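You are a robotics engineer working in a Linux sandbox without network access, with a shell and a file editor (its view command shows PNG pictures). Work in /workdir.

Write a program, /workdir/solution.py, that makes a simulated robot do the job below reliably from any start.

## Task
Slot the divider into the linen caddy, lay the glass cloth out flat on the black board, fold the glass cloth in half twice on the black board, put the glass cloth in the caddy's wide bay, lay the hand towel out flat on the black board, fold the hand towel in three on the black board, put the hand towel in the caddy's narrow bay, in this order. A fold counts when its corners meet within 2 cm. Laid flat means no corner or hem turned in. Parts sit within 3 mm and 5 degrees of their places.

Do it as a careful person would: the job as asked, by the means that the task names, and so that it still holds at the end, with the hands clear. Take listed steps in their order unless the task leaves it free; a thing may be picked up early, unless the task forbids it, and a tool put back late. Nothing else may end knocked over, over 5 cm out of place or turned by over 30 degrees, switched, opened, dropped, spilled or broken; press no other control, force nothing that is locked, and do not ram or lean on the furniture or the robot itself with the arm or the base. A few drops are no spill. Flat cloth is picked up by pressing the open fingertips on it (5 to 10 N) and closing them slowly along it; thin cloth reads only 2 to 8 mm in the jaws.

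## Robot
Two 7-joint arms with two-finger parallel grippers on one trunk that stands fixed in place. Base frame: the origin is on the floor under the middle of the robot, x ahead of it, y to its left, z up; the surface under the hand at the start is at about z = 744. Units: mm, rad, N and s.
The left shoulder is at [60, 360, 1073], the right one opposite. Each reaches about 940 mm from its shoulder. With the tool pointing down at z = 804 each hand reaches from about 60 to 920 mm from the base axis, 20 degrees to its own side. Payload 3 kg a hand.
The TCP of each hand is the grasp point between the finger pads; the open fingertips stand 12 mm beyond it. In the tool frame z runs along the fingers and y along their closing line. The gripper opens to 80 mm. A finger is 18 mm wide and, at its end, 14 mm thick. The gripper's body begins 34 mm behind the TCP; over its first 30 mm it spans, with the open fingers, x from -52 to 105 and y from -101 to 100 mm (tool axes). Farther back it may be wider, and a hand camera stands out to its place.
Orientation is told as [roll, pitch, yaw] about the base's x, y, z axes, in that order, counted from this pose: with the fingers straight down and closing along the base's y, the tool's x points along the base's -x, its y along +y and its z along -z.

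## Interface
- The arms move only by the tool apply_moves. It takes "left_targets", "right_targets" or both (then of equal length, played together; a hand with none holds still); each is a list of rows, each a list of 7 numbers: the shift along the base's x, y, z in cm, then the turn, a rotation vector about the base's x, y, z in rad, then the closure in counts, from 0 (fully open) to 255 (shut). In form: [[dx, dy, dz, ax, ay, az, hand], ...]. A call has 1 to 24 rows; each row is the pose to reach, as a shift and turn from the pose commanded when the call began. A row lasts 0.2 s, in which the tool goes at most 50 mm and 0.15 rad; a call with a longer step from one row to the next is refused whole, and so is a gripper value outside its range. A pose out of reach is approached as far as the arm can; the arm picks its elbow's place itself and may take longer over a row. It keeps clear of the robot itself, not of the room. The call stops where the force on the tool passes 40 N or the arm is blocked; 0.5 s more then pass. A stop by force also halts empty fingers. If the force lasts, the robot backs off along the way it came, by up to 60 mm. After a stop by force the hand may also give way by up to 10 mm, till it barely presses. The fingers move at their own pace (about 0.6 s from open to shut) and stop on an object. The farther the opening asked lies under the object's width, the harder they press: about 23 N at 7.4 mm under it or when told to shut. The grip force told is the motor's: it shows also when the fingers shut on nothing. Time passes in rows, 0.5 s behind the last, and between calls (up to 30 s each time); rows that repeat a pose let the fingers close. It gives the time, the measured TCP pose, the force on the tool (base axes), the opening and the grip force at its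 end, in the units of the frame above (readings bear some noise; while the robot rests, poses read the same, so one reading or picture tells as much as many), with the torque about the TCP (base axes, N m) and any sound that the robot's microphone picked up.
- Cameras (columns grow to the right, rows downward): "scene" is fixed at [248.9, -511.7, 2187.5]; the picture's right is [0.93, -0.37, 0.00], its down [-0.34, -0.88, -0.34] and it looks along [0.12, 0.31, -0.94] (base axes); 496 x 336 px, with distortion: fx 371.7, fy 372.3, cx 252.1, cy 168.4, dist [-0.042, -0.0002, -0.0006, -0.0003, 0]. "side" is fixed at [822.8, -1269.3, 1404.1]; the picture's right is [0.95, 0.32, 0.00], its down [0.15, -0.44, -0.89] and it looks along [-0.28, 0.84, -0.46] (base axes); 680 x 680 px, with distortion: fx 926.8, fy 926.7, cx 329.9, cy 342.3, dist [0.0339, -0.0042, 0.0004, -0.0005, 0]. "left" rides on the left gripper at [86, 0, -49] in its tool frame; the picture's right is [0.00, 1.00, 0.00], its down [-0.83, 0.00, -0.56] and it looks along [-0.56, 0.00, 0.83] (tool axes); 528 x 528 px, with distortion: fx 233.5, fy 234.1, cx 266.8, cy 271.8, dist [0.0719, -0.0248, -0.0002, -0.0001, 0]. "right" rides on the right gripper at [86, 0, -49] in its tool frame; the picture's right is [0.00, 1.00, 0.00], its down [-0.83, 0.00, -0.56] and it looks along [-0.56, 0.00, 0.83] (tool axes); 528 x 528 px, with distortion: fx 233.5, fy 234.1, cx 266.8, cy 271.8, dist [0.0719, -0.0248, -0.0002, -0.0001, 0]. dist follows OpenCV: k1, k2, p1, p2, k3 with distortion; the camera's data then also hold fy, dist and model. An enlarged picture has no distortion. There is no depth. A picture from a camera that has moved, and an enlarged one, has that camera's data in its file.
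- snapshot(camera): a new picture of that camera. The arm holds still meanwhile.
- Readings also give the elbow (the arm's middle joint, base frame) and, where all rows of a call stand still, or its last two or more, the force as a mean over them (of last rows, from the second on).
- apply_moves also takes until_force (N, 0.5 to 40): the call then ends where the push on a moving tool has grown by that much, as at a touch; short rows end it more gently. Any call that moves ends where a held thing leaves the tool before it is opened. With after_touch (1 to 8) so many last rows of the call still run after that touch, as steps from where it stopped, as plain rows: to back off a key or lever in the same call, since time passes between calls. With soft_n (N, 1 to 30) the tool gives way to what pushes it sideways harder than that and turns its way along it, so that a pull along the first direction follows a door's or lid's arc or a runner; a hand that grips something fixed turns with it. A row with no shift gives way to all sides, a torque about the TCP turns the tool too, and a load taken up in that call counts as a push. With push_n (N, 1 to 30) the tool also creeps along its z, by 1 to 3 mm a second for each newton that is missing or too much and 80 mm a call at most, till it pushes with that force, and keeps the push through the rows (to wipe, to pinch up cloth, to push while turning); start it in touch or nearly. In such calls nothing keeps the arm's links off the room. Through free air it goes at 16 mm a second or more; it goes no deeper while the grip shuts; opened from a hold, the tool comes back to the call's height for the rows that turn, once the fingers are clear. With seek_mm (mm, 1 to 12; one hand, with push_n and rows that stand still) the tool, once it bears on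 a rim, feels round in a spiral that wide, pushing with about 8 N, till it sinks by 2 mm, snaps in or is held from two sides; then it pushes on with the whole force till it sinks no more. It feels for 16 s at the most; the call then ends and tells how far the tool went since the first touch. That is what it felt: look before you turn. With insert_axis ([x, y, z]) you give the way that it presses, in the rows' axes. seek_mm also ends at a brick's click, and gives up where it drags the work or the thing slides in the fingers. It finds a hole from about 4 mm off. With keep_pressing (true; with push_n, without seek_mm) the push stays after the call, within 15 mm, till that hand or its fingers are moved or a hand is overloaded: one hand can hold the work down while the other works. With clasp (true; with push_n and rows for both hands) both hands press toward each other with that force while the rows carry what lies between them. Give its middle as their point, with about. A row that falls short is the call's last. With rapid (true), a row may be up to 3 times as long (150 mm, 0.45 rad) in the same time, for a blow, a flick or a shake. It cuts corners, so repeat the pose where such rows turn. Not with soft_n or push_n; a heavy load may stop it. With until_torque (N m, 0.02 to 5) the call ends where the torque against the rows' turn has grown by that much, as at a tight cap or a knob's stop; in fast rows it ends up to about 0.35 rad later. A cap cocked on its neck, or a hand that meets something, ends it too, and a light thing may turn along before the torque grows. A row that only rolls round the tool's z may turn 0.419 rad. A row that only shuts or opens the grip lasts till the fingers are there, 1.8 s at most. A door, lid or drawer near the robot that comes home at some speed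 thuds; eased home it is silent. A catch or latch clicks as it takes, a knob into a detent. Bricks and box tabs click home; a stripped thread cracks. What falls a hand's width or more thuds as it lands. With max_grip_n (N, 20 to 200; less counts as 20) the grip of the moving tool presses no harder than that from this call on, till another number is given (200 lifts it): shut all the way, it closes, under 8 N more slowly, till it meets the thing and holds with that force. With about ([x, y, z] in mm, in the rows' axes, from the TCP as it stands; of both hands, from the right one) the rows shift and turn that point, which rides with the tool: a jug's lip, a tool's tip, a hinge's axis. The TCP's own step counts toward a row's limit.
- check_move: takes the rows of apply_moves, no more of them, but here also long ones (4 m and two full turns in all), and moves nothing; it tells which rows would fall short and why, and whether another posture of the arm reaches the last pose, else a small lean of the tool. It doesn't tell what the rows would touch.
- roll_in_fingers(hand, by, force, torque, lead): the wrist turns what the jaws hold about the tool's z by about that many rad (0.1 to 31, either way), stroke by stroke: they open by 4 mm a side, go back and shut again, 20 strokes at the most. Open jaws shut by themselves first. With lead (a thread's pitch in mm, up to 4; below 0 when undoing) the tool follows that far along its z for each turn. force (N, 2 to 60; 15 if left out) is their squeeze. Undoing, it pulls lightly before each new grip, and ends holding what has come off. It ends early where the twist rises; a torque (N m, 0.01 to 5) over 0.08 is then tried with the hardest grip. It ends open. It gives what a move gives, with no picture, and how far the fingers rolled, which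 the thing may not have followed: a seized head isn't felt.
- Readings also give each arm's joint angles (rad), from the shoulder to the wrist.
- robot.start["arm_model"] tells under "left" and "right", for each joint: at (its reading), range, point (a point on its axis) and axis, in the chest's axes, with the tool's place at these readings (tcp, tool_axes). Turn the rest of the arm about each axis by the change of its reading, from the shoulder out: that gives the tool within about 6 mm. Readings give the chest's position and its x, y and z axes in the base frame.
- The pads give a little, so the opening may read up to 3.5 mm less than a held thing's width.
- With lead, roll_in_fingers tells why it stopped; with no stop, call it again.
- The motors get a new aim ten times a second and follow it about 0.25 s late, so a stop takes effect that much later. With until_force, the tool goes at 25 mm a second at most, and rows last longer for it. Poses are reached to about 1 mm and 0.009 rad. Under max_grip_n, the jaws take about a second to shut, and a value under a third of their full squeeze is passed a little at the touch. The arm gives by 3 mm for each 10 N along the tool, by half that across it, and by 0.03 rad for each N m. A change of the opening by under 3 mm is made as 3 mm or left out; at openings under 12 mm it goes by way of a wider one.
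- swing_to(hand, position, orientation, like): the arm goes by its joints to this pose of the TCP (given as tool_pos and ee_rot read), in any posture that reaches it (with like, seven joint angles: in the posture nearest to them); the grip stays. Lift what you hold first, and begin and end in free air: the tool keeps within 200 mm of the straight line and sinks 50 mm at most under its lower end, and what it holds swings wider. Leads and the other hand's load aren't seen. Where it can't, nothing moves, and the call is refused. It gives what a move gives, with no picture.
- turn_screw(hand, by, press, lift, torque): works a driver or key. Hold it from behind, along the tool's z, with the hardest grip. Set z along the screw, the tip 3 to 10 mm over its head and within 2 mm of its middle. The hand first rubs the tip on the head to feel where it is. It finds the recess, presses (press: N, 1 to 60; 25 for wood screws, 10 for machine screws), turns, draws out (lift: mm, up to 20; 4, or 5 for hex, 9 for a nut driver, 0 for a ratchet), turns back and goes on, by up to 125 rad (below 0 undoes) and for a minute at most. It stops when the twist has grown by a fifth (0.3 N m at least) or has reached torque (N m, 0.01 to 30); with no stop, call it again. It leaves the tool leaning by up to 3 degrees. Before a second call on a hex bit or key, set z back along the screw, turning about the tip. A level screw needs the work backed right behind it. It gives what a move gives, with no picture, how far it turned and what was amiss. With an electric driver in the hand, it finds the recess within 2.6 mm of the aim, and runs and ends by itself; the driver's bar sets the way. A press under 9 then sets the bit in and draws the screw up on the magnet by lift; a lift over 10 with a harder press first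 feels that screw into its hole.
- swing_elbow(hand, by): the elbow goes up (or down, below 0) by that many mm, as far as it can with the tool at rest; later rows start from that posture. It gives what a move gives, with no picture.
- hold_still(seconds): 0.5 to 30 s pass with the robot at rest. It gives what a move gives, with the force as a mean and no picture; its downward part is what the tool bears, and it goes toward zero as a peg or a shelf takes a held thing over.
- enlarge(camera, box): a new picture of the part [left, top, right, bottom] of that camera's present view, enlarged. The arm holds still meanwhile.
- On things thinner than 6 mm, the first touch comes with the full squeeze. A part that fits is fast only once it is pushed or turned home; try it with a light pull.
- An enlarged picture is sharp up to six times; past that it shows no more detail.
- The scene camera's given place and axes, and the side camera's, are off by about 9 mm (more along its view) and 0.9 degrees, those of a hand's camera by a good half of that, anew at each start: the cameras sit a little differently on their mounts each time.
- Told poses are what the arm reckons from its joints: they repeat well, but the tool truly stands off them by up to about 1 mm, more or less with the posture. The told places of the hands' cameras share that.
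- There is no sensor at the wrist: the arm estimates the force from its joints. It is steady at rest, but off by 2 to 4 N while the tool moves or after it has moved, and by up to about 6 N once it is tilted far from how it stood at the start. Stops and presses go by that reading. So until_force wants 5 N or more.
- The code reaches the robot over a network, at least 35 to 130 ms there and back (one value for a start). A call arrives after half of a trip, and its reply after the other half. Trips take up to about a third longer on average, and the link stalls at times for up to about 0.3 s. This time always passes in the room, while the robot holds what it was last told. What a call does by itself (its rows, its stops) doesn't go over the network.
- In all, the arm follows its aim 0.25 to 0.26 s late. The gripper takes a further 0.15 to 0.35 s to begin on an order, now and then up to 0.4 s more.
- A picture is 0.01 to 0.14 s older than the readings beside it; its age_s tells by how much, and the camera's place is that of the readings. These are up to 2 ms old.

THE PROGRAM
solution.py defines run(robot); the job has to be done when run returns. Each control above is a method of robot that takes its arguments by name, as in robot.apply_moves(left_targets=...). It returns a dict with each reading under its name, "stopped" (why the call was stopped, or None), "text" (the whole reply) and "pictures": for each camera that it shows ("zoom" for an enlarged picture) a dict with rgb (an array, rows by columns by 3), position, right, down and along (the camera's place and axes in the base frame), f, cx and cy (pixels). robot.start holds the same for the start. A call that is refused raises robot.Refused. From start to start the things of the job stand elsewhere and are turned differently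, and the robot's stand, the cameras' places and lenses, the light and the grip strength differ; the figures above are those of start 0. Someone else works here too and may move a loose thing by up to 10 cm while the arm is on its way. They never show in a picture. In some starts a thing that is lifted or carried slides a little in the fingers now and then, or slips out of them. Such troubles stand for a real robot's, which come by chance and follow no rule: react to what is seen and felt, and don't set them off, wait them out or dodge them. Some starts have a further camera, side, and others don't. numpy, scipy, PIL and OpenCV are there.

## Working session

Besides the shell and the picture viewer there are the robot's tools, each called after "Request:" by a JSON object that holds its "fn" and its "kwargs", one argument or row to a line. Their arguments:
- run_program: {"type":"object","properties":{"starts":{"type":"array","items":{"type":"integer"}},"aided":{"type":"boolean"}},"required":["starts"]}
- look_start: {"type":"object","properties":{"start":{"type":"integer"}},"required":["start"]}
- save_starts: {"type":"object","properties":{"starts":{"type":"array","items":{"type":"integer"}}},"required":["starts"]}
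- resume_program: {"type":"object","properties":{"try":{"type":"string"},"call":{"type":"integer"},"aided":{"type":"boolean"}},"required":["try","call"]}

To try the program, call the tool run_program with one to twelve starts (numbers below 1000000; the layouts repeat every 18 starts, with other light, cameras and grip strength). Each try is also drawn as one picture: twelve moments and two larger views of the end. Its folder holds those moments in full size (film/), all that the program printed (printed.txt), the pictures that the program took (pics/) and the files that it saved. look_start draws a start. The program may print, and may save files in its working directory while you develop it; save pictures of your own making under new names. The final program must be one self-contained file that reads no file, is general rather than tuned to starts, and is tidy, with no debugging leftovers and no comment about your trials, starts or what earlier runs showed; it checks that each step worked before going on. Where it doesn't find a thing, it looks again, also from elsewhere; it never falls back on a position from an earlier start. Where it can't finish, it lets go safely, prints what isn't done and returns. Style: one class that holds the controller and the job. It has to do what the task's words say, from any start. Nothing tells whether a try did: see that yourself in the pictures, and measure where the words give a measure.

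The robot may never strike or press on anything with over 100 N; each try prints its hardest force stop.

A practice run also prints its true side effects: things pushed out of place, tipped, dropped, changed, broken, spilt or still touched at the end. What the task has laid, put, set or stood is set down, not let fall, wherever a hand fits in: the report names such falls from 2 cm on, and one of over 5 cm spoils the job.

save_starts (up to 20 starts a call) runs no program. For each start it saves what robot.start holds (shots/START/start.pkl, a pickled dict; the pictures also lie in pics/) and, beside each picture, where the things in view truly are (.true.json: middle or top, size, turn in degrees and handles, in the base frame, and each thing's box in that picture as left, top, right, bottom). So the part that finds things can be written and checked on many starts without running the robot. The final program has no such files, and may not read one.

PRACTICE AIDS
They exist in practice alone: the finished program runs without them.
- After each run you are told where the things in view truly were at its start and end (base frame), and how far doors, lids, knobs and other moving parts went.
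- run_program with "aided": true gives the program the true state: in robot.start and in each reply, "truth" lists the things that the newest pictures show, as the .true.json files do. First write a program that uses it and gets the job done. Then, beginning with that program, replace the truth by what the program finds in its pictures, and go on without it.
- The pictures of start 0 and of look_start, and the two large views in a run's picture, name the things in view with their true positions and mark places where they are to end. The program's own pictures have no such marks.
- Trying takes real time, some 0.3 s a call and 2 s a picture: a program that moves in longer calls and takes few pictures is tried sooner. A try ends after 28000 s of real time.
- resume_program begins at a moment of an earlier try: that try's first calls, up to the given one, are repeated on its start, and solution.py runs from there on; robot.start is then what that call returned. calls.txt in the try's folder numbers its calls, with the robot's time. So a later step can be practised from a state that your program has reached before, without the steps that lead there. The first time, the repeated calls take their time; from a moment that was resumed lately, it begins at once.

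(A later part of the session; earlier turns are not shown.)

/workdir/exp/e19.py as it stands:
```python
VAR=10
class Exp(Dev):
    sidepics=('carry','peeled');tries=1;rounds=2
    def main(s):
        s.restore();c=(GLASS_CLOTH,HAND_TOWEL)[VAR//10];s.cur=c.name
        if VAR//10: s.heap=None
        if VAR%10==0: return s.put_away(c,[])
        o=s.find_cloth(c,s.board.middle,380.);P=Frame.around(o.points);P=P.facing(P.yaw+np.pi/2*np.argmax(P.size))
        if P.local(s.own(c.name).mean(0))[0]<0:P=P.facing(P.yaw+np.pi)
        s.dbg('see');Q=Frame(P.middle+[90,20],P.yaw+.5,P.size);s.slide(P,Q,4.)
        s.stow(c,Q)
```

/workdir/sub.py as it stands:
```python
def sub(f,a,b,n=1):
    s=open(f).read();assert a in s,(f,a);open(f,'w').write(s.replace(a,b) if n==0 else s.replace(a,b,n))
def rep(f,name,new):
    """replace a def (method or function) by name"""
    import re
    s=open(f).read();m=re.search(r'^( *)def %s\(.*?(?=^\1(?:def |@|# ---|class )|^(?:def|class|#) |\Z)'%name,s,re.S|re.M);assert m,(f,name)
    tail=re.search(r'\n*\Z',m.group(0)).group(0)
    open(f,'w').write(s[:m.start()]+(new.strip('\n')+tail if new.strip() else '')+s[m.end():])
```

View /workdir/view/a.png

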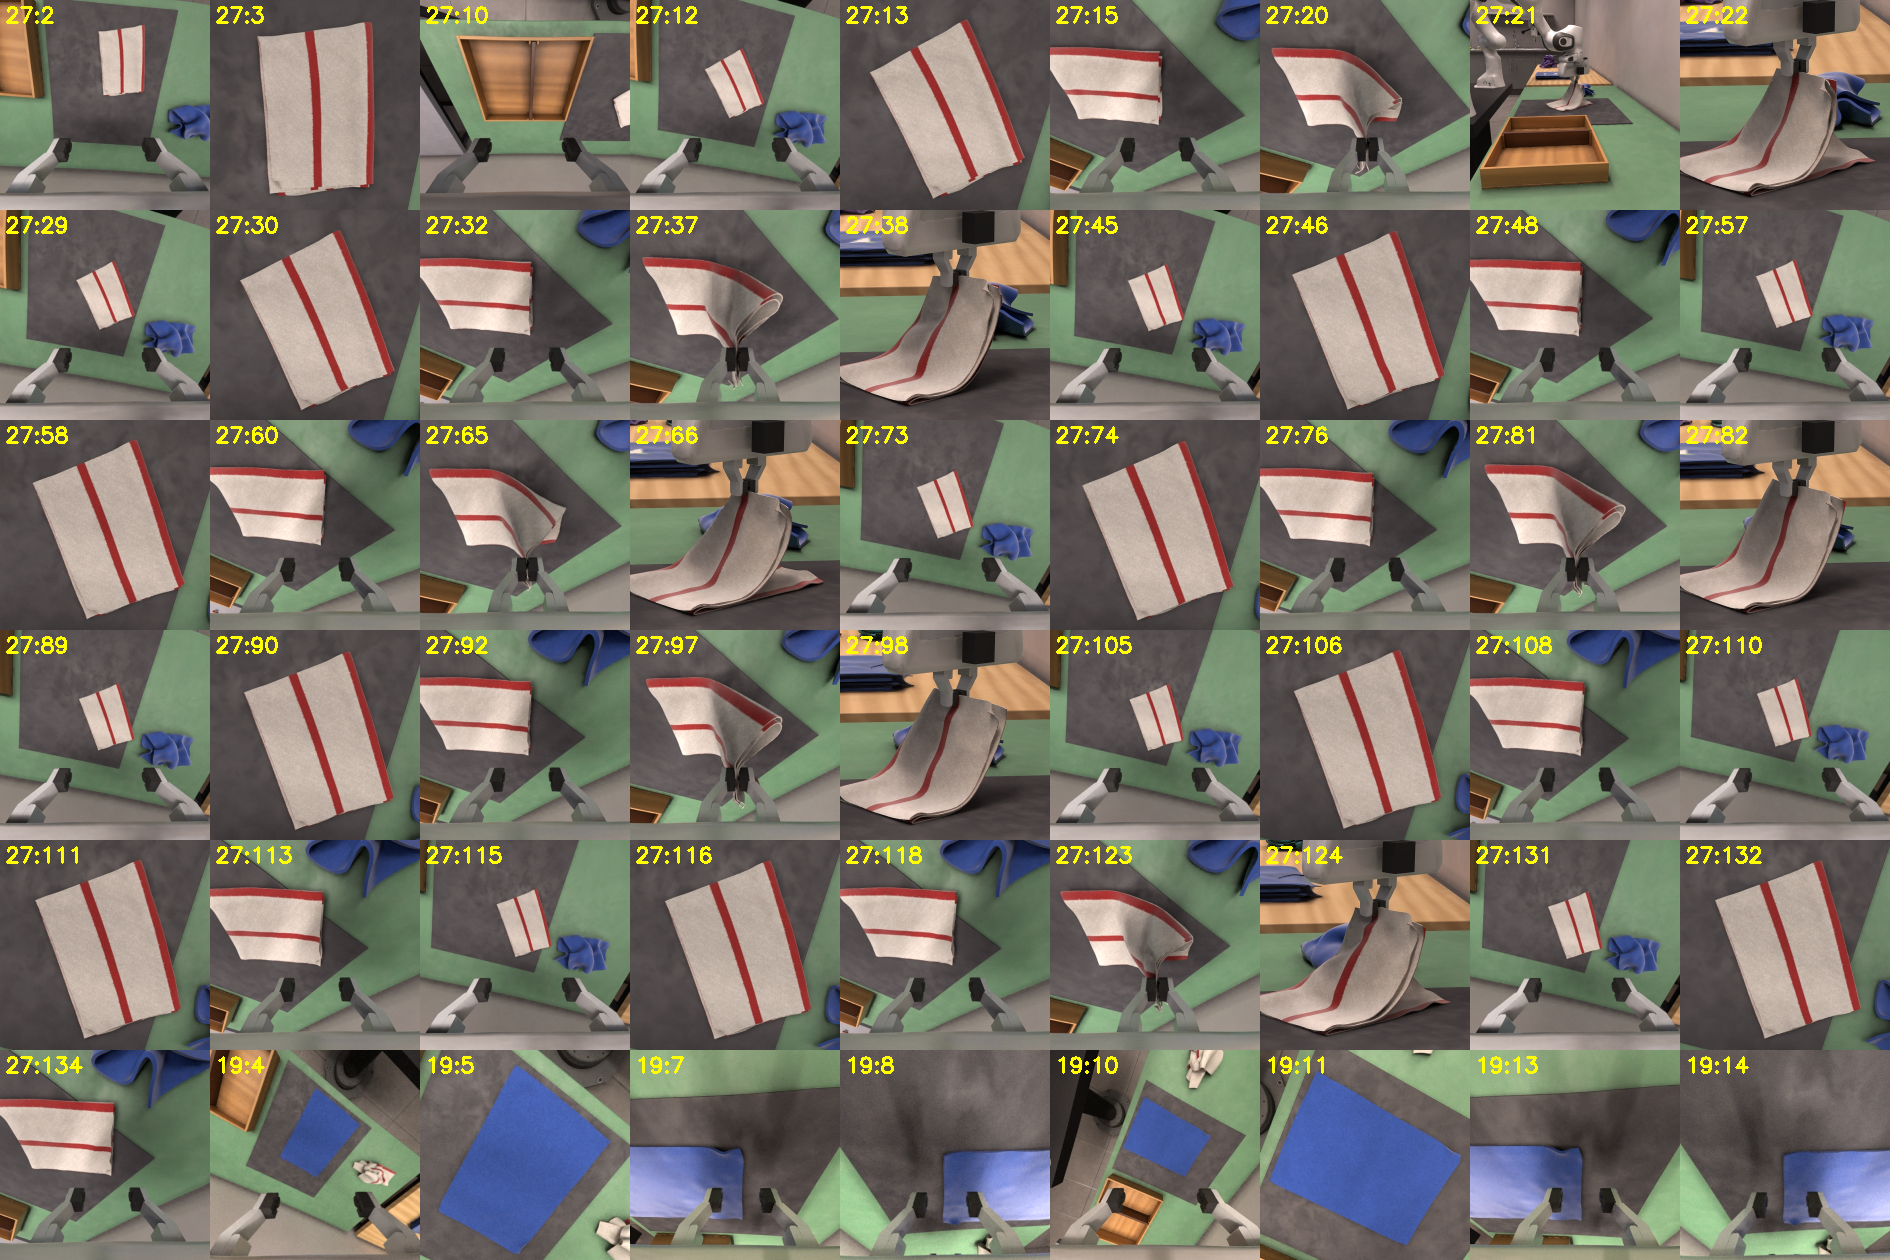

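```bash
cd /workdir && ls && ls src exp && wc -l src/*.py && cat /tmp/p.py
```

```text
__pycache__
calls.py
cs.py
ctx.py
e1.py
e2.py
exp
fd.py
l.sh
lg.sh
lib.py
mk.sh
mont.py
off.py
ov.py
pics
pk.py
pl.py
pv.py
runs
sd.py
shots
show.py
solution.py
src
src_b29
src_v1
st.py
start0
sub.py
t1.py
t10.py
t11.py
t12.py
t13.py
t14.py
t15.py
t2.py
t3.py
t4.py
t5.py
t6.py
t7.py
t8.py
t9.py
ta.py
tx.py
v.sh
view
exp:
ctx.py
ctx27.txt
e10.py
e11.py
e12.py
e13.py
e14.py
e15.py
e16.py
e17.py
e18.py
e19.py
e3.py
e4.py
e5.py
e6.py
e7.py
e8.py
e9.py

src:
a_head.py
b1_view.py
b2_cloth.py
c_motion.py
d_look.py
d_z_divider.py
dev.py
e_pinch.py
f_spread.py
g_fold.py
h_stow.py
i_job.py
z_run.py
   150 src/a_head.py
   304 src/b1_view.py
   170 src/b2_cloth.py
   253 src/c_motion.py
   132 src/d_look.py
   159 src/d_z_divider.py
    69 src/dev.py
   124 src/e_pinch.py
   267 src/f_spread.py
   132 src/g_fold.py
   103 src/h_stow.py
    45 src/i_job.py
     4 src/z_run.py
  1912 total
from sub import *
A,B,C,D,E,F,G,H,I=['src/'+n+'.py' for n in 'a_head b2_cloth c_motion d_look e_pinch f_spread g_fold h_stow i_job'.split()]
sub(A,'''    @staticmethod
    def around(''','''    @staticmethod
    def through(corners):
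        """The rectangle that comes nearest to four corners, given in the order of its own."""
        first, second = np.array([[-1, 1, 1, -1], [-1, -1, 1, 1]]) @ corners / 2
        return Frame(corners.mean(axis=0), angle_of(first - normal_of(second)), np.linalg.norm([first, second], axis=1))

    @staticmethod
    def around(''')
rep(B,'has_moved','''
def has_moved(shifts):
    """Whether the shifts of a hem's two corners, as corner_seen gives them, are more than errors of sight."""
    return bool(np.any(np.abs(shifts[:, 0]) > 14) or not np.any(np.abs(shifts) < 10, axis=0).all())
''')
sub(G,"self.slide(Frame.around(corners, first.after.yaw), first.after,","self.slide(Frame.through(corners), first.after,")
sub(G,'''                yaw = first.after.yaw + np.pi / 2 * (cloth is HAND_TOWEL)
                return Frame.around(self.folded_corners(cloth, plan, 1.5 * cloth.layer), yaw)''','''                packet = Frame.through(self.folded_corners(cloth, plan, 1.5 * cloth.layer))
                packet = packet.facing(first.after.yaw + np.pi / 2 * (cloth is HAND_TOWEL))
                return packet, np.sign(packet.axes[1] @ plan.arch.way)''')
sub(G,'''"""Make the second fold; returns the packet, its first side leading to an end that has only hems."""''','''"""Make the second fold.

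        Returns the packet, its first side leading to an end that has only hems, and the side on which it opens.
        """''')
sub(I,"packet = self.fold_again","packet, side = self.fold_again");sub(I,"self.stow(cloth, packet)","self.stow(cloth, packet, side)")
sub(H,'''    def plan_carry(self, cloth, packet, thickness):
        """How to take a folded cloth by an end that has only hems and lay it in its bay; None if it can't be done."""''','''    def plan_carry(self, cloth, packet, side, thickness):
        """How to take a folded cloth by an end that has only hems and lay it in its bay; None if it can't be done.

        The camera is kept on the side on which the glass cloth opens, where a layer that stays behind would show.
        """''')
sub(H,"cloth.bite + 5, thickness, 19.0)}\n            for cost, poses in self.pinch_stances(nips, thickness / 2):\n","cloth.bite + 2, thickness, 21.0)}\n            for cost, poses in self.pinch_stances(nips, thickness / 2):\n                if cloth is GLASS_CLOTH and side * held.axes[1] @ heading(poses[hand].yaw) < 0:\n                    continue\n")
sub(H,"((length / 2 - 26, BOARD_Z + 22),","((length / 2 - 34, BOARD_Z + 22),")
sub(H,'''at_height(-16 * out, 50)):
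            return False
        self.move(plan.up[1:2], 25.0)
''','''at_height(-22 * out, 48)):
            return False
''')
sub(H,"packet.world((packet.size[0] / 2, 0)), BOARD_Z), out, lines, 32.0)","packet.world((packet.size[0] / 2 + 20, 0)), BOARD_Z), out, lines, 22.0)")
sub(H,"self.move(plan.up[2:], 30.0)","self.move(plan.up[1:], 30.0)")
rep(H,'stow','''
    def bring_within_reach(self, cloth, packet, side):
        """Slide a packet toward the caddy, and turn it as little as will let it be carried."""
        middle, thickness = self.board.world(np.clip(self.board.local(self.caddy.middle), (0, -70), 70)), cloth.layers * cloth.layer
        goals = (Frame(middle, packet.yaw + swing, packet.size) for swing in sorted(np.arange(-4, 5) * 0.4, key=abs))
        goal = next((g for g in goals if all(self.plan_carry(cloth, g._replace(yaw=g.yaw + play), side, thickness)
                                             for play in (-0.12, 0.12))), None)
        if goal is None:
            raise Trouble("the caddy stands out of reach")
        self.slide(packet, goal, thickness / 2)
        return goal

    def stow(self, cloth, packet, side):
        """Put a folded cloth into its bay; how thick its end is taken to be changes from one try to the next."""
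        size = packet.size
        self.find_caddy()
        for attempt, loft in enumerate((1.2, 1.1, 1.3, 1.0) * 3):
            packet = Frame.through(self.measure(cloth, packet)[1])
            if np.abs(packet.size - size).max() > 18:
                raise Trouble("the %s has come apart" % cloth.name)
            plan = self.plan_carry(cloth, packet, side, loft * cloth.layers * cloth.layer)
            if plan is None or self.board.outside(packet.corners()).max() > -5:
                packet = self.bring_within_reach(cloth, packet, side)
            elif self.take_packet(cloth, plan, attempt % 3 < 2):
                self.lay_packet(cloth, plan)
                return self.check_stowed(cloth, packet)
        raise Trouble("the folded %s can't be taken up whole" % cloth.name)
''')
sub('exp/e19.py',"s.dbg('see');Q=Frame(P.middle+[90,20],P.yaw+.5,P.size);s.slide(P,Q,4.)\n        s.stow(c,Q)","s.stow(c,P,np.sign(P.local(s.own(c.name).mean(0))[1]))")
```

```bash
cd /workdir && grep -n "def around(" src/*.py && sed -i "s#^sub(A,'''    @staticmethod#sub('src/b1_view.py','''    @staticmethod#" /tmp/p.py && PYTHONPATH=. python3 /tmp/p.py && echo APPLIED && cat src/a_head.py src/b1_view.py src/b2_cloth.py
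```

```text
src/b1_view.py:28:    def around(points, yaw=0.0):
APPLIED
"""Fit a linen caddy's divider, then spread, fold and stow a glass cloth and a hand towel.

Lengths are in mm, angles in rad, places in the robot's base frame.
"""
from collections import namedtuple
from itertools import combinations, product

import cv2
import numpy as np
from scipy import ndimage
from scipy.optimize import least_squares
from scipy.spatial.transform import Rotation

STEPS = ("slot the divider into the caddy", "lay the glass cloth out flat", "fold the glass cloth in half twice",
         "put the glass cloth in the wide bay", "lay the hand towel out flat", "fold the hand towel in three",
         "put the hand towel in the narrow bay")

HANDS = ("left", "right")
SIDE = {"left": 1.0, "right": -1.0}
OTHER = {"left": "right", "right": "left"}
TOOL_DOWN = np.diag([-1.0, 1.0, -1.0])
UP = np.array([0.0, 0.0, 1.0])

# The arm.
UPPER_ARM, FOREARM, WRIST_OFFSET, HAND_LENGTH = 326.6, 392.8, 88.0, 207.0
WRIST_FAR, WRIST_NEAR, WRIST_OUT = 709.0, 205.0, 145.0
YAW_RANGE = (-3.45, 1.9)                # of the left tool against its arm; mirrored on the right
FINGERTIP = 12.0                        # beyond the TCP
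GIVE = 0.3                              # mm for each N along the tool
CAMERA_MOUNT = np.array([86.0, 0.0, -48.0])
FINGER_ROW, PALM_ROW = 0.22, 0.68       # a hand's own parts show below these slopes in its picture
HAND_SPHERES = np.array([[0, 0, -250, 50], [0, 0, -200, 50], [0, 0, -150, 48], [0, 0, -110, 50], [0, 0, -65, 36],
                         [42, -42, -130, 32], [-38, 0, -95, 24], [0, 40, -65, 36], [0, -40, -65, 36],
                         [0, 76, -65, 34], [0, -76, -65, 34], [88, 0, -55, 28], [0, 18, -5, 18], [0, -18, -5, 18]], float)
UNDERSIDE = np.array([[x, y, -34.0] for x in (-52, -10, 34) for y in np.linspace(-101, 101, 15)]
                     + [[x, y, -34.0] for x in (66, 86, 105) for y in (-22, 0, 22)])    # of gripper and camera

# The workplace.
BOARD_Z, TABLE_Z = 744.0, 740.0
RIM_Z, CADDY_FLOOR_Z, CADDY_WALL = 795.0, 746.0, 8.0
CADDY_SIZE = np.array([306.0, 374.0])
SLOT_OFFSET = 23.0                      # from the caddy's middle
DIVIDER_SIZE, DIVIDER_HEIGHT = np.array([288.0, 12.0]), 52.0

# Handling.
TRAVEL_Z = 890.0
ARM_GAP = 22.0                          # kept between the arms
HEM_INSET = 12.0                        # a corner is pinched so far along its hem
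HEM_LIP = 29.0                          # the strip along a pinched hem that stands upright in the fingers
HEM_FOOT = 18.0                         # how far that strip stands out under the fingertips
PINCH_PUSH = 7.0                        # N
PINCH_DRAW = 10.0                       # closing draws the cloth so far toward the pinch
HANDS_APART = 135.0                     # along a divider that one hand passes to the other
DIVIDER_BITE = 13.0                     # the TCP under the divider's top

# A cloth: its sides, how thick one layer is, how much of a hem the fingers take, and its layers once folded.
Cloth = namedtuple("Cloth", "name long short layer bite layers")
GLASS_CLOTH = Cloth("glass cloth", 427.0, 309.0, 2.0, 26.0, 4)
HAND_TOWEL = Cloth("hand towel", 354.0, 244.0, 3.7, 27.0, 3)

# A tool pose: TCP, turn about the vertical, opening, and lean (a rotation vector; None: as reach needs).
Pose = namedtuple("Pose", "at yaw opening lean", defaults=(None, None, None))

# A tip of a cloth's outline: its place, the ways along its two edges, the angle between these, how much
# it looks like a corner that lies open, and how often it has been tried.
Tip = namedtuple("Tip", "at edges angle square misses", defaults=(0.0,))

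# A planned hang: how awkward it is, the tips, their nips and poses, the stages up and down, and the place.
Hang = namedtuple("Hang", "cost tips nips poses up down place")

# A planned fold: how awkward it is, the corners that move, their nips and poses, the stage that lifts them,
# the arch that follows, where the corners that stay are expected, and the footprint that results.
Fold = namedtuple("Fold", "cost near nips poses lift arch far after")

# A planned carry of a folded cloth: how awkward it is, the packet with its first side toward the end that is
# held, the nip and its pose, the stages that lift it, and the direction and yaw with which it is laid down.
Carry = namedtuple("Carry", "cost packet nips poses up way yaw")

# The way of two hands over a fold: where the fingertips end, the direction, the height, the yaws, and by
# how much the hands lean on the way so as to see ahead.
Arch = namedtuple("Arch", "goals way rise yaws peek")


class Trouble(Exception):
    """A step did not work."""


def unit(v):
    v = np.asarray(v, float)
    return v / max(np.linalg.norm(v), 1e-9)


def heading(angle):
    return np.array([np.cos(angle), np.sin(angle)])


def angle_of(v):
    return float(np.arctan2(v[1], v[0]))


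def normal_of(v):
    return np.array([-v[1], v[0]])


def wrap(angle, period=2 * np.pi):
    return (angle + period / 2) % period - period / 2


def count_near(places, xy):
    return sum(np.linalg.norm(place - xy) < 60 for place in places)


def at_height(xy, z):
    return np.array([xy[0], xy[1], z], float)


def turn(vector):
    return cv2.Rodrigues(np.asarray(vector, float))[0]


def turn_between(first, second):
    return Rotation.from_matrix(second @ first.T).as_rotvec()


def tool_axes(yaw, lean):
    return turn(lean) @ turn(yaw * UP) @ TOOL_DOWN


def lean_toward(way):
    """The lean that points the fingers toward a level direction, by as many rad as that is long."""
    return at_height(-normal_of(way), 0.0)


def fingertips(pose):
    return pose.at + FINGERTIP * tool_axes(pose.yaw, pose.lean)[:, 2]


class Nip(namedtuple("Nip", "at closing opening dip cost astride", defaults=(0.0, 0.0, False))):
    """A way to pinch cloth: where, along what line and from what opening the fingers close, by what angle the
    finger behind dips under the one ahead, how much less it is liked than the best way, and whether both
    fingers stand beside the cloth."""

    @staticmethod
    def at_edge(at, inward, bite, thickness, gap=14.0):
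        """One finger on the cloth and one beside it, which turns the edge up between them."""
        return Nip(at + (bite - gap) / 2 * inward, inward, bite + gap, (thickness - 1.2) / (bite + gap + 14))

    def fingers(self):
        return self.at + np.outer((1, -1), self.closing) * (self.opening / 2 + 7)


class Frame(namedtuple("Frame", "middle yaw size")):
    """A level rectangle: its middle, the direction of its first side, and its two side lengths."""

    @property
    def axes(self):
        return np.array([heading(self.yaw), normal_of(heading(self.yaw))])

    def world(self, local):
        return self.middle + np.asarray(local, float) @ self.axes

    def local(self, xy):
        return (np.asarray(xy, float)[..., :2] - self.middle) @ self.axes.T

    def corners(self):
        return self.world(np.array([[-1, -1], [1, -1], [1, 1], [-1, 1]]) * self.size / 2)

    def outside(self, xy):
        """How far points lie outside the rectangle; below 0 inside."""
        return np.max(np.abs(self.local(xy)) - self.size / 2, axis=-1)

    def facing(self, yaw):
        """The same rectangle with the first side nearest to a direction."""
        quarters = round(wrap(yaw - self.yaw) / (np.pi / 2))
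        return Frame(self.middle, wrap(self.yaw + quarters * np.pi / 2), self.size[::-1] if quarters % 2 else self.size)

    @staticmethod
    def through(corners):
        """The rectangle that comes nearest to four corners, given in the order of its own."""
        first, second = np.array([[-1, 1, 1, -1], [-1, -1, 1, 1]]) @ corners / 2
        return Frame(corners.mean(axis=0), angle_of(first - normal_of(second)), np.linalg.norm([first, second], axis=1))

    @staticmethod
    def around(points, yaw=0.0):
        middle, size, degrees = cv2.minAreaRect(np.asarray(points, np.float32))
        return Frame(np.array(middle), np.radians(degrees), np.array(size)).facing(yaw)


class View:
    """A picture with its camera.

    mount corrects a hand camera's told place (shift and turn, in its own axes); gain scales the colours.
    """

    def __init__(self, picture, mount=None, gain=1.0):
        self.picture, self.gain = picture, gain
        self.last_row = np.inf if mount is None else FINGER_ROW
        self.eye = np.array(picture["position"], float)
        self.axes = np.array([picture["right"], picture["down"], picture["along"]], float).T
        if mount is not None:
            self.eye = self.eye + self.axes @ mount[:3]
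            self.axes = self.axes @ turn(mount[3:])
        self.focal = np.array([picture["f"], picture.get("fy") or picture["f"]], float)
        self.centre = np.array([picture["cx"], picture["cy"]], float)
        self.lens = np.zeros(5) if picture.get("dist") is None else np.array(picture["dist"], float)

    @property
    def rgb(self):
        return (self.picture["rgb"] * self.gain).astype(np.float32)

    @property
    def size(self):
        return np.array(self.picture["rgb"].shape[1::-1])

    def distort(self, ideal):
        k1, k2, p1, p2, k3 = self.lens
        x, y = ideal[..., 0], ideal[..., 1]
        r2 = np.minimum(x * x + y * y, 3.0)
        gain = 1 + r2 * (k1 + r2 * (k2 + r2 * k3))
        return np.stack([x * gain + 2 * p1 * x * y + p2 * (r2 + 2 * x * x),
                         y * gain + p1 * (r2 + 2 * y * y) + 2 * p2 * x * y], -1)

    def ideal(self, xy, z):
        xy = np.asarray(xy, float)
        seen = (xy - self.eye[:2]) @ self.axes[:2] + (np.asarray(z, float) - self.eye[2])[..., None] * self.axes[2]
        return seen[..., :2] / np.maximum(seen[..., 2:], 1.0)

    def pixels(self, xy, z):
        return self.distort(self.ideal(xy, z)) * self.focal + self.centre

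    def shows(self, xy, z):
        """Whether points are in the picture, clear of the hand's own fingers."""
        ideal = self.ideal(xy, z)
        pixels = self.distort(ideal) * self.focal + self.centre
        inside = np.all((pixels >= 1) & (pixels <= self.size - 2), axis=-1)
        return inside & (ideal[..., 1] < self.last_row)

    def on_level(self, pixels, z):
        """Where the rays of pixels meet a height."""
        bent = (np.asarray(pixels, float) - self.centre) / self.focal
        ideal = bent
        for _ in range(6):
            ideal = ideal + bent - self.distort(ideal)
        rays = ideal @ self.axes[:, :2].T + self.axes[:, 2]
        return self.eye[:2] + rays[..., :2] * ((z - self.eye[2]) / rays[..., 2])[..., None]

    def colours(self, xy, z):
        """The colours at a grid of points."""
        pixels = self.pixels(xy, z).astype(np.float32)
        return cv2.remap(self.rgb, pixels, None, cv2.INTER_LINEAR, borderMode=cv2.BORDER_REPLICATE)


class Plan:
    """A picture redrawn to scale as it falls on a level plane; rows run along x, columns along y."""

    def __init__(self, view, middle, reach, z, step):
        self.step, self.origin = step, np.asarray(middle[:2], float) - reach
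        ticks = np.arange(0, 2 * reach, step)
        self.xy = self.origin + np.stack(np.meshgrid(ticks, ticks, indexing="ij"), -1)
        self.seen = view.shows(self.xy, z)
        self.rgb = view.colours(self.xy, z)


def greenness(rgb):
    return (rgb[..., 1] - np.maximum(rgb[..., 0], 0.5 * (rgb[..., 0] + rgb[..., 2]))) / (rgb[..., 1] + 8)


def is_green(rgb):
    return (greenness(rgb) > 0.1) & (rgb[..., 2] < 1.2 * rgb[..., 1])


def is_grey(rgb):
    return (np.ptp(rgb, axis=-1) < 0.3 * rgb.max(axis=-1) + 2) & (greenness(rgb) < 0.06)


def is_wood(rgb):
    red, green, blue = np.moveaxis(rgb, -1, 0)
    return (red > 1.08 * green) & (green > 1.04 * blue) & (red > 1.25 * blue + 4)


def redness(rgb):
    return (rgb[..., 0] - rgb[..., 1]) / (rgb[..., 0] + 8)


def disc(radius):
    return cv2.getStructuringElement(cv2.MORPH_ELLIPSE, (2 * radius + 1, 2 * radius + 1))


def opened(mask, radius):
    return cv2.morphologyEx(mask.astype(np.uint8), cv2.MORPH_OPEN, disc(radius)) > 0


def closed(mask, radius):
    return cv2.morphologyEx(mask.astype(np.uint8), cv2.MORPH_CLOSE, disc(radius)) > 0


def largest(mask):
    labels, count = ndimage.label(mask)
    return labels == 1 + np.argmax(np.bincount(labels.ravel())[1:]) if count else mask


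# How a box-shaped thing stands out: the height of its top, the shade that changes at its edge, and a test
# of the colours just inside and just outside that edge.
Looks = namedtuple("Looks", "top shade parts")
BOARD_LOOKS = Looks(BOARD_Z, lambda c: c[..., 1], lambda inner, outer: is_grey(inner) & is_green(outer))
CADDY_LOOKS = Looks(RIM_Z, lambda c: c[..., 0] - 0.5 * c[..., 2],
                    lambda inner, outer: is_wood(inner) & (inner[..., 0] > 85)
                    & (~is_wood(outer) | (outer[..., 0] < 0.6 * inner[..., 0])))
DIVIDER_LOOKS = Looks(TABLE_Z + DIVIDER_HEIGHT, lambda c: c[..., 1] - 0.8 * c[..., 0],
                      lambda inner, outer: (redness(inner) > 0.1) & (redness(outer) < 0.05))


def edge_pixels(view, points, outward, z, reach, looks):
    """Look across a straight edge at points along it; returns the pixels at which the shade changes."""
    spans = np.linalg.norm(view.pixels(points + outward, z) - view.pixels(points, z), axis=-1)
    steps = 0.25 / np.maximum(spans, 0.05)
    half = int(np.ceil(reach / steps.min())) + 14
    offsets = steps[:, None] * np.arange(-half, half + 1)
    lines = points[:, None] + offsets[..., None] * outward
    colours, seen = view.colours(lines, z), view.shows(lines, z)
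    smooth = ndimage.uniform_filter1d(colours, 5, axis=1)
    fits = looks.parts(smooth[:, :-24], smooth[:, 24:]) & seen[:, :-24] & seen[:, 24:]
    fits &= np.abs(offsets[:, 12:-12]) <= reach
    slope = np.abs(ndimage.gaussian_filter1d(looks.shade(colours), 3.0, axis=1, order=1))
    found = []
    for row in np.flatnonzero(fits.any(axis=1)):
        i = 12 + int(np.argmax(slope[row, 12:-12] * fits[row]))
        before, peak, after = slope[row, i - 1:i + 2]
        if peak > max(before, after):
            shift = 0.5 * (before - after) / (before - 2 * peak + after)
            found.append(lines[row, i] + shift * steps[row] * outward)
    return view.pixels(np.reshape(found, (-1, 2)), z)


def frame_sides(frame, spacing, inset=6.0):
    """For each side of a rectangle: its axis, its sign, points along it and the way outward."""
    for axis in (0, 1):
        span = max(frame.size[1 - axis] / 2 - inset, 2.0)
        along = np.linspace(-span, span, max(int(2 * span / spacing), 3))
        for sign in (-1, 1):
            outward = sign * frame.axes[axis]
            yield axis, sign, frame.middle + outward * frame.size[axis] / 2 + along[:, None] * frame.axes[1 - axis], outward


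def box_edges(view, frame, reach, looks):
    """What a view shows of a box's outline, near a footprint: for each side its pixels, height, axis and sign."""
    for axis, sign, points, outward in frame_sides(frame, 14.0, reach / 2 + 6):
< truncated lines 350-358 >
... miss a side of a rectangle."""
    points = view.on_level(pixels, z)
    spans = np.linalg.norm(view.pixels(points + frame.axes[axis], z) - view.pixels(points, z), axis=-1)
    return (sign * frame.local(points)[:, axis] - frame.size[axis] / 2) * spans


def fit_box(view, frame, reaches, looks):
    """Shift and turn a box's footprint until it fits a view, seeking its edges within ever smaller reaches.

    Returns the footprint and, for each axis and sign, how many edge points bear that side out.
    """
    def misfits(x):
        return [side_misfit(view, pixels, z, Frame(x[:2], x[2], frame.size), axis, sign) for pixels, z, axis, sign in edges]

    for reach in reaches:
        edges = list(box_edges(view, frame, reach, looks))
        first = np.array([*frame.middle, frame.yaw])
        x = least_squares(lambda x: np.concatenate(misfits(x) + [(x - first) * (0.01, 0.01, 1.0)]), first,
                          loss="soft_l1", f_scale=1.5, x_scale=(1, 1, 0.01)).x
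        frame = Frame(x[:2], x[2], frame.size)
    support = np.zeros((2, 2), int)
    for (_, _, axis, sign), misfit in zip(edges, misfits(x)):
        support[axis, int(sign > 0)] = np.sum(np.abs(misfit) < 3)
    return frame, support


def divider_seen(view, table, caddy, z):
    """The outline of the long, dark brown thing as it falls on a height; None if the view doesn't show it."""
    plan = Plan(view, view.eye, 2.2 * (view.eye[2] - z), z, (view.eye[2] - z) / 200)
    rgb = cv2.GaussianBlur(plan.rgb, (0, 0), 1.0)
    rosy = (rgb[..., 0] + 3) * (rgb[..., 2] + 3) > 0.985 * (rgb[..., 1] + 3) ** 2
    clear = np.min([caddy.outside(view.eye[:2] + (plan.xy - view.eye[:2]) * (view.eye[2] - level) / (view.eye[2] - z))
                    for level in (TABLE_Z, RIM_Z)], axis=0) > 6
    brown = (rosy | clear) & (redness(rgb) > 0.065) & (redness(rgb) < 0.42) & plan.seen & (table.outside(plan.xy) < 0)
    labels, _ = ndimage.label(closed(opened(closed(brown, 1), 2), 3))
    for label in np.argsort(-np.bincount(labels.ravel())[1:])[:4]:
        points = plan.xy[labels == label + 1]
        frame = Frame(points.mean(axis=0), angle_of(np.linalg.eigh(np.cov(points.T))[1][:, 1]), None)
        along, across = frame.local(points).T
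        size = np.array([np.ptp(along), len(points) * plan.step ** 2 / np.ptp(along)])
        if size[0] > 100 and across.std() < 35:
            return Frame(frame.world(((along.min() + along.max()) / 2, 0)), frame.yaw, size)
    return None


def slot_side(view, caddy):
    """On which side of the caddy's middle its end walls bear the ribs of the slot."""
    def contrast(side):
        local = np.stack(np.meshgrid((caddy.size[0] / 2 - CADDY_WALL - np.array([3, 5, 7])) * [[1], [-1]],
                                     side * SLOT_OFFSET + np.arange(-17, 18), indexing="ij"), -1)
        return view.colours(caddy.world(local), RIM_Z - 4)[..., 0].std(axis=1).sum()

    return max((1, -1), key=contrast)


def survey(view):
    """Rough places of the table, the board and the caddy in a wide view; None for what isn't seen."""
    plan = Plan(view, (600, -200), 1100, BOARD_Z, 5.0)
    rgb = cv2.GaussianBlur(plan.rgb, (0, 0), 1.0)
    labels, _ = ndimage.label(opened(is_green(rgb) & plan.seen, 2))
    areas = np.bincount(labels.ravel())
    green = (labels > 0) & (areas[labels] > max(800, 0.15 * areas[1:].max(initial=0)))
    if not green.any():
        return None, None, None
    table = Frame.around(plan.xy[green])
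    on_table = plan.seen & (table.outside(plan.xy) < -10)
    dark = rgb.mean(axis=-1) < 1.15 * np.median(rgb[green][:, 1])
    found = []
    for mask in (is_grey(rgb) & dark, is_wood(rgb)):
        mask = largest(opened(closed(mask & on_table, 1), 12))
        found.append(Frame.around(plan.xy[mask], table.yaw) if mask.sum() > 1200 else None)
    return table, *found


def tint_of(views, board):
    """The gains that make the black board neutral in one camera's views."""
    grid = board.world(np.stack(np.meshgrid(*np.outer(board.size, np.linspace(-0.35, 0.35, 30))), -1))
    colour = np.median(np.vstack([view.colours(grid, BOARD_Z)[view.shows(grid, BOARD_Z)] for view in views]), axis=0)
    return colour.mean() / colour


def calibrate(shots, board, mounts, tints):
    """Fit the board and the hand cameras' mounts to the board's edges in shots of (hand, picture).

    Returns the board, the mounts and the typical misfit in pixels.
    """
    scale = np.array([5.0, 5.0, 5.0, 0.01, 0.01, 0.01])

    def unpack(x):
        return Frame(x[:2], x[2], x[3:5]), {"left": x[5:11] * scale, "right": x[11:17] * scale}

    def misfit(x):
        frame, mount = unpack(x)
        parts = [side_misfit(View(picture, mount[hand]), pixels, z, frame, axis, sign) / 0.4
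                 for hand, picture, pixels, z, axis, sign in edges]
        return np.concatenate(parts + [x[5:], (x[:5] - first[:5]) / 100])

    x = first = np.concatenate([board.middle, [board.yaw], board.size, mounts["left"] / scale, mounts["right"] / scale])
    for reach in (70.0, 12.0, 4.0):
        edges = [(hand, picture, *edge) for hand, picture in shots
                 for edge in box_edges(View(picture, mounts[hand], tints[hand]), board, reach, BOARD_LOOKS)]
        x = least_squares(misfit, x, loss="soft_l1" if reach > 20 else "cauchy", f_scale=2.0, x_scale="jac", max_nfev=25).x
        board, mounts = unpack(x)
    return board, mounts, 0.4 * float(np.median(np.abs(misfit(x))))


def prism_mask(view, frame, low, high):
    """The pixels that a box with this footprint covers."""
    rim = np.vstack([points for _, _, points, _ in frame_sides(frame, 15.0, 0.0)])
    pixels = np.vstack([view.pixels(rim, z) for z in (low, high)])
    hull = cv2.convexHull(np.clip(pixels, -20000, 20000).round().astype(np.int32))
    return cv2.fillConvexPoly(np.zeros(view.size[::-1], np.uint8), hull, 1) > 0


def cloth_likeness(rgb, cloth):
    """For each pixel, above 0 where it has the cloth's colours; the table's green is taken to read 100."""
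    red, green, blue = np.moveaxis(rgb, -1, 0)
    if cloth is HAND_TOWEL:
        return (blue - np.maximum(red, green)) / (blue + 12) - 0.2
    scarlet = (red - green - 2 * np.abs(green - blue)) / (red + 12)
    pale = np.minimum((red + green) / 200 - 0.92, 3 * (0.24 - np.ptp(rgb, axis=-1) / (rgb.max(axis=-1) + 1)))
    pale = np.minimum(pale, 3 * (0.12 - greenness(rgb)))
    return np.maximum(np.maximum(scarlet - 0.25, pale), np.minimum(red / 100 - 0.9, scarlet))


def cloth_shade(rgb, cloth):
    """A shade that drops sharply from the cloth to the board, in light and in shadow."""
    if cloth is HAND_TOWEL:
        return 1.5 * cloth_likeness(rgb, cloth)
    return np.log(rgb[..., 0] + 8) + 1.5 * np.maximum(redness(rgb) - 0.1, 0)


def hem_seen(view, cloth, board, expected, outward, lines, reach=90.0):
    """How far beyond a point the cloth's outermost edge lies, on those of some lines beside it that show one."""
    ticks = np.arange(-reach, reach + 1)
    grid = expected[:2] + ticks[:, None, None] * outward + lines
    colours = cv2.blur(view.colours(grid, expected[2]), (3, 2))
    seen = view.shows(grid, expected[2]) & (board.outside(grid) < 18)
    shade = cloth_shade(colours, cloth)
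    drop = np.minimum(shade[2:-6], shade[:-8]) - np.maximum(shade[6:-2], shade[8:])
    edges = (drop > 0.17) & seen[:-8] & seen[8:] & ~is_green(colours[:-8])
    return [ticks[np.flatnonzero(line)[-1] + 2] for line in edges.T if line.any()]


def corner_seen(view, cloth, board, expected, ways):
    """How far a corner of the cloth lies from a point, in the two directions that lead out of the cloth; nan if unseen."""
    def edge(outward, along, lines):
        found = hem_seen(view, cloth, board, expected, outward, np.outer(lines, along))
        return np.median(found) if len(found) > 5 else np.nan

    ahead = edge(*ways, np.arange(-50.0, 0.0))
    return np.array([ahead, np.nan if np.isnan(ahead) else edge(*ways[::-1], ahead + np.arange(-20.0, -4.0))])


def has_moved(shifts):
    """Whether the shifts of a hem's two corners, as corner_seen gives them, are more than errors of sight."""
    return bool(np.any(np.abs(shifts[:, 0]) > 14) or not np.any(np.abs(shifts) < 10, axis=0).all())


def trace_edge(view, start, end, z, slack):
    """Follow the plainest edge that leads from within slack of one place to within slack of another.

    Returns its points, 3 mm apart, and for each whether an edge shows there.
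    """
    along = unit(end - start)
    runs, offsets = np.arange(0, np.linalg.norm(end - start)), np.arange(-45.0, 46.0)
    grid = start + runs[:, None, None] * along + offsets[:, None] * normal_of(along)
    slope = np.abs(ndimage.gaussian_filter(np.log(view.colours(grid, z)[..., 2] + 8), (2.0, 1.0), order=(0, 1)))[::3]
    cost = -np.minimum(slope / 0.03, 1) - 0.3 * np.minimum(slope / 0.2, 1)
    cost[[0, -1]] += 1000 * (np.abs(offsets) > slack)
    total, steps = cost[0], []
    for row in cost[1:]:
        options = np.stack([np.r_[np.inf, total[:-1]] + 0.12, total, np.r_[total[1:], np.inf] + 0.12])
        steps.append(options.argmin(axis=0) - 1)
        total = options.min(axis=0) + row
    path = [int(np.argmin(total))]
    for step in steps[::-1]:
        path.append(path[-1] + step[path[-1]])
    cells = np.arange(len(path)), path[::-1]
    return grid[::3][cells], slope[cells] > 0.018


class Outline:
    """The outline of a lying cloth, anticlockwise in steps of 1 mm."""

    def __init__(self, view, points, whole):
        area = cv2.contourArea(points.astype(np.float32), oriented=True)
        loop = np.vstack([points, points[:1]])[::1 if area > 0 else -1]
        run = np.concatenate([[0], np.cumsum(np.linalg.norm(np.diff(loop, axis=0), axis=1))])
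        self.points = np.stack([np.interp(np.arange(0, run[-1]), run, loop[:, k]) for k in (0, 1)], -1)
        self.view, self.area, self.whole = view, abs(area), whole
        moments = cv2.moments(self.points.astype(np.float32))
        self.middle = np.array([moments["m10"], moments["m01"]]) / moments["m00"]

    @staticmethod
    def find(view, cloth, table, caddy):
        """The cloth's outline on the table or in the caddy; None if the view doesn't show it."""
        likeness = cloth_likeness(cv2.GaussianBlur(view.rgb, (0, 0), 0.7), cloth)
        allowed = prism_mask(view, table._replace(size=table.size - 10), TABLE_Z, TABLE_Z)
        likeness -= 0.18 * (cloth is GLASS_CLOTH) * prism_mask(view, caddy._replace(size=caddy.size + 10), TABLE_Z, RIM_Z)
        height, width = allowed.shape
        last_row = min(view.centre[1] + view.last_row * view.focal[1], height)
        allowed[int(last_row):] = False
        likeness = cv2.resize(np.where(allowed, likeness, -0.3).astype(np.float32), None, fx=2, fy=2)
        mask = largest(opened(ndimage.binary_fill_holes(closed(opened(likeness > 0, 1), 3)), 2))
        if mask.sum() < 300:
            return None
        contour = max(cv2.findContours(mask.astype(np.uint8), cv2.RETR_EXTERNAL, cv2.CHAIN_APPROX_NONE)[0], key=len)
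        pixels = ndimage.gaussian_filter1d(contour[:, 0] / 2 - 0.25, 1.5, axis=0, mode="wrap")
        whole = bool(np.all((pixels > 2) & (pixels < (width - 3, last_row - 3))))
        outline = Outline(view, view.on_level(pixels, BOARD_Z + cloth.layer), whole)
        return outline if outline.area > 5000 else None

    def edge(self, index, way, length):
        """The line that fits the outline on one side of a point: a point, its direction, the worst misfit."""
        part = self.points[(index + way * np.arange(length // 5, length)) % len(self.points)]
        middle = part.mean(axis=0)
        along = np.linalg.svd(part - middle, full_matrices=False)[2][0]
        along = along * np.sign(along @ (part[-1] - part[0]))
        return middle, along, float(np.abs((part - middle) @ normal_of(along)).max())

    def wedge(self, index, length):
        """The wedge of two lines at a point: its apex, directions, angle and how far the outline falls short of it."""
        (first, one, rough_one), (second, two, rough_two) = self.edge(index, -1, length), self.edge(index, 1, length)
        angle = float(np.arccos(np.clip(one @ two, -1, 1)))
        if not 0.7 < angle < 2.3:
            return self.points[index], (one, two), angle, np.inf
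        apex = first + one * np.linalg.solve(np.array([one, -two]).T, second - first)[0]
        return apex, (one, two), angle, max(np.linalg.norm(self.points - apex, axis=1).min(), 1.5 * rough_one, 1.5 * rough_two)

    def tips(self):
        """The outline's points; an open corner is sharp and square, between straight hems."""
        def bend(span):
            back, ahead = self.points - np.roll(self.points, span, 0), np.roll(self.points, -span, 0) - self.points
            return wrap(np.arctan2(*ahead.T[::-1]) - np.arctan2(*back.T[::-1]))

        sharp = bend(6) + bend(14) + bend(30)
        tips = []
        for index in np.flatnonzero((sharp == ndimage.maximum_filter1d(sharp, 51, mode="wrap")) & (sharp > 1.8)):
            apex, edges, angle, blunt = self.wedge(index, 28)
            wide = [unit(self.points[(index + way * 50) % len(self.points)] - self.points[index]) for way in (-1, 1)]
            spread = float(np.arccos(np.clip(wide[0] @ wide[1], -1, 1)))
            square = float(np.exp(-((angle - np.pi / 2) / 0.3) ** 2 - ((spread - np.pi / 2) / 0.3) ** 2
                                  - (max(blunt - 1.8, 0) / 1.5) ** 2))
            tips.append(Tip(apex, edges, spread, square) if square > 0.4 else Tip(self.points[index], wide, spread, square))
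        return tips

    def span(self, xy, way, reach=60):
        """From where to where the cloth extends along a line through a point in it, over a finger's width."""
        offsets = self.points - xy
        along = (offsets @ way)[(np.abs(offsets @ normal_of(way)) < 10) & (np.abs(offsets @ way) < reach)]
        if (along < 0).sum() < 16 or (along > 0).sum() < 16:
            return -reach, reach
        return along.min(), along.max()

    def corners(self, yaw):
        """The four corners of a roughly oblong cloth, in the order of a Frame's, and how blunt the worst is."""
        frame = Frame.around(self.points, yaw)
        corners, worst = [], 0.0
        for way in Frame(np.zeros(2), frame.yaw, np.ones(2)).corners():
            index = int(np.argmax(self.points @ way))
            apex = self.wedge(index, 55)[0]
            blunt = np.linalg.norm(self.points - apex, axis=1).min()
            corners.append(apex if blunt < 25 else self.points[index])
            worst = max(worst, blunt)
        return np.array(corners), float(worst)

    def strays(self, corners):
        """How far the outline strays from the straight lines between corners."""
        ring = corners.astype(np.float32)
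        return max(abs(cv2.pointPolygonTest(ring, (float(x), float(y)), True)) for x, y in self.points[::4])


def side_lengths(corners):
    return np.linalg.norm(np.roll(corners, -1, axis=0) - corners, axis=1)
```

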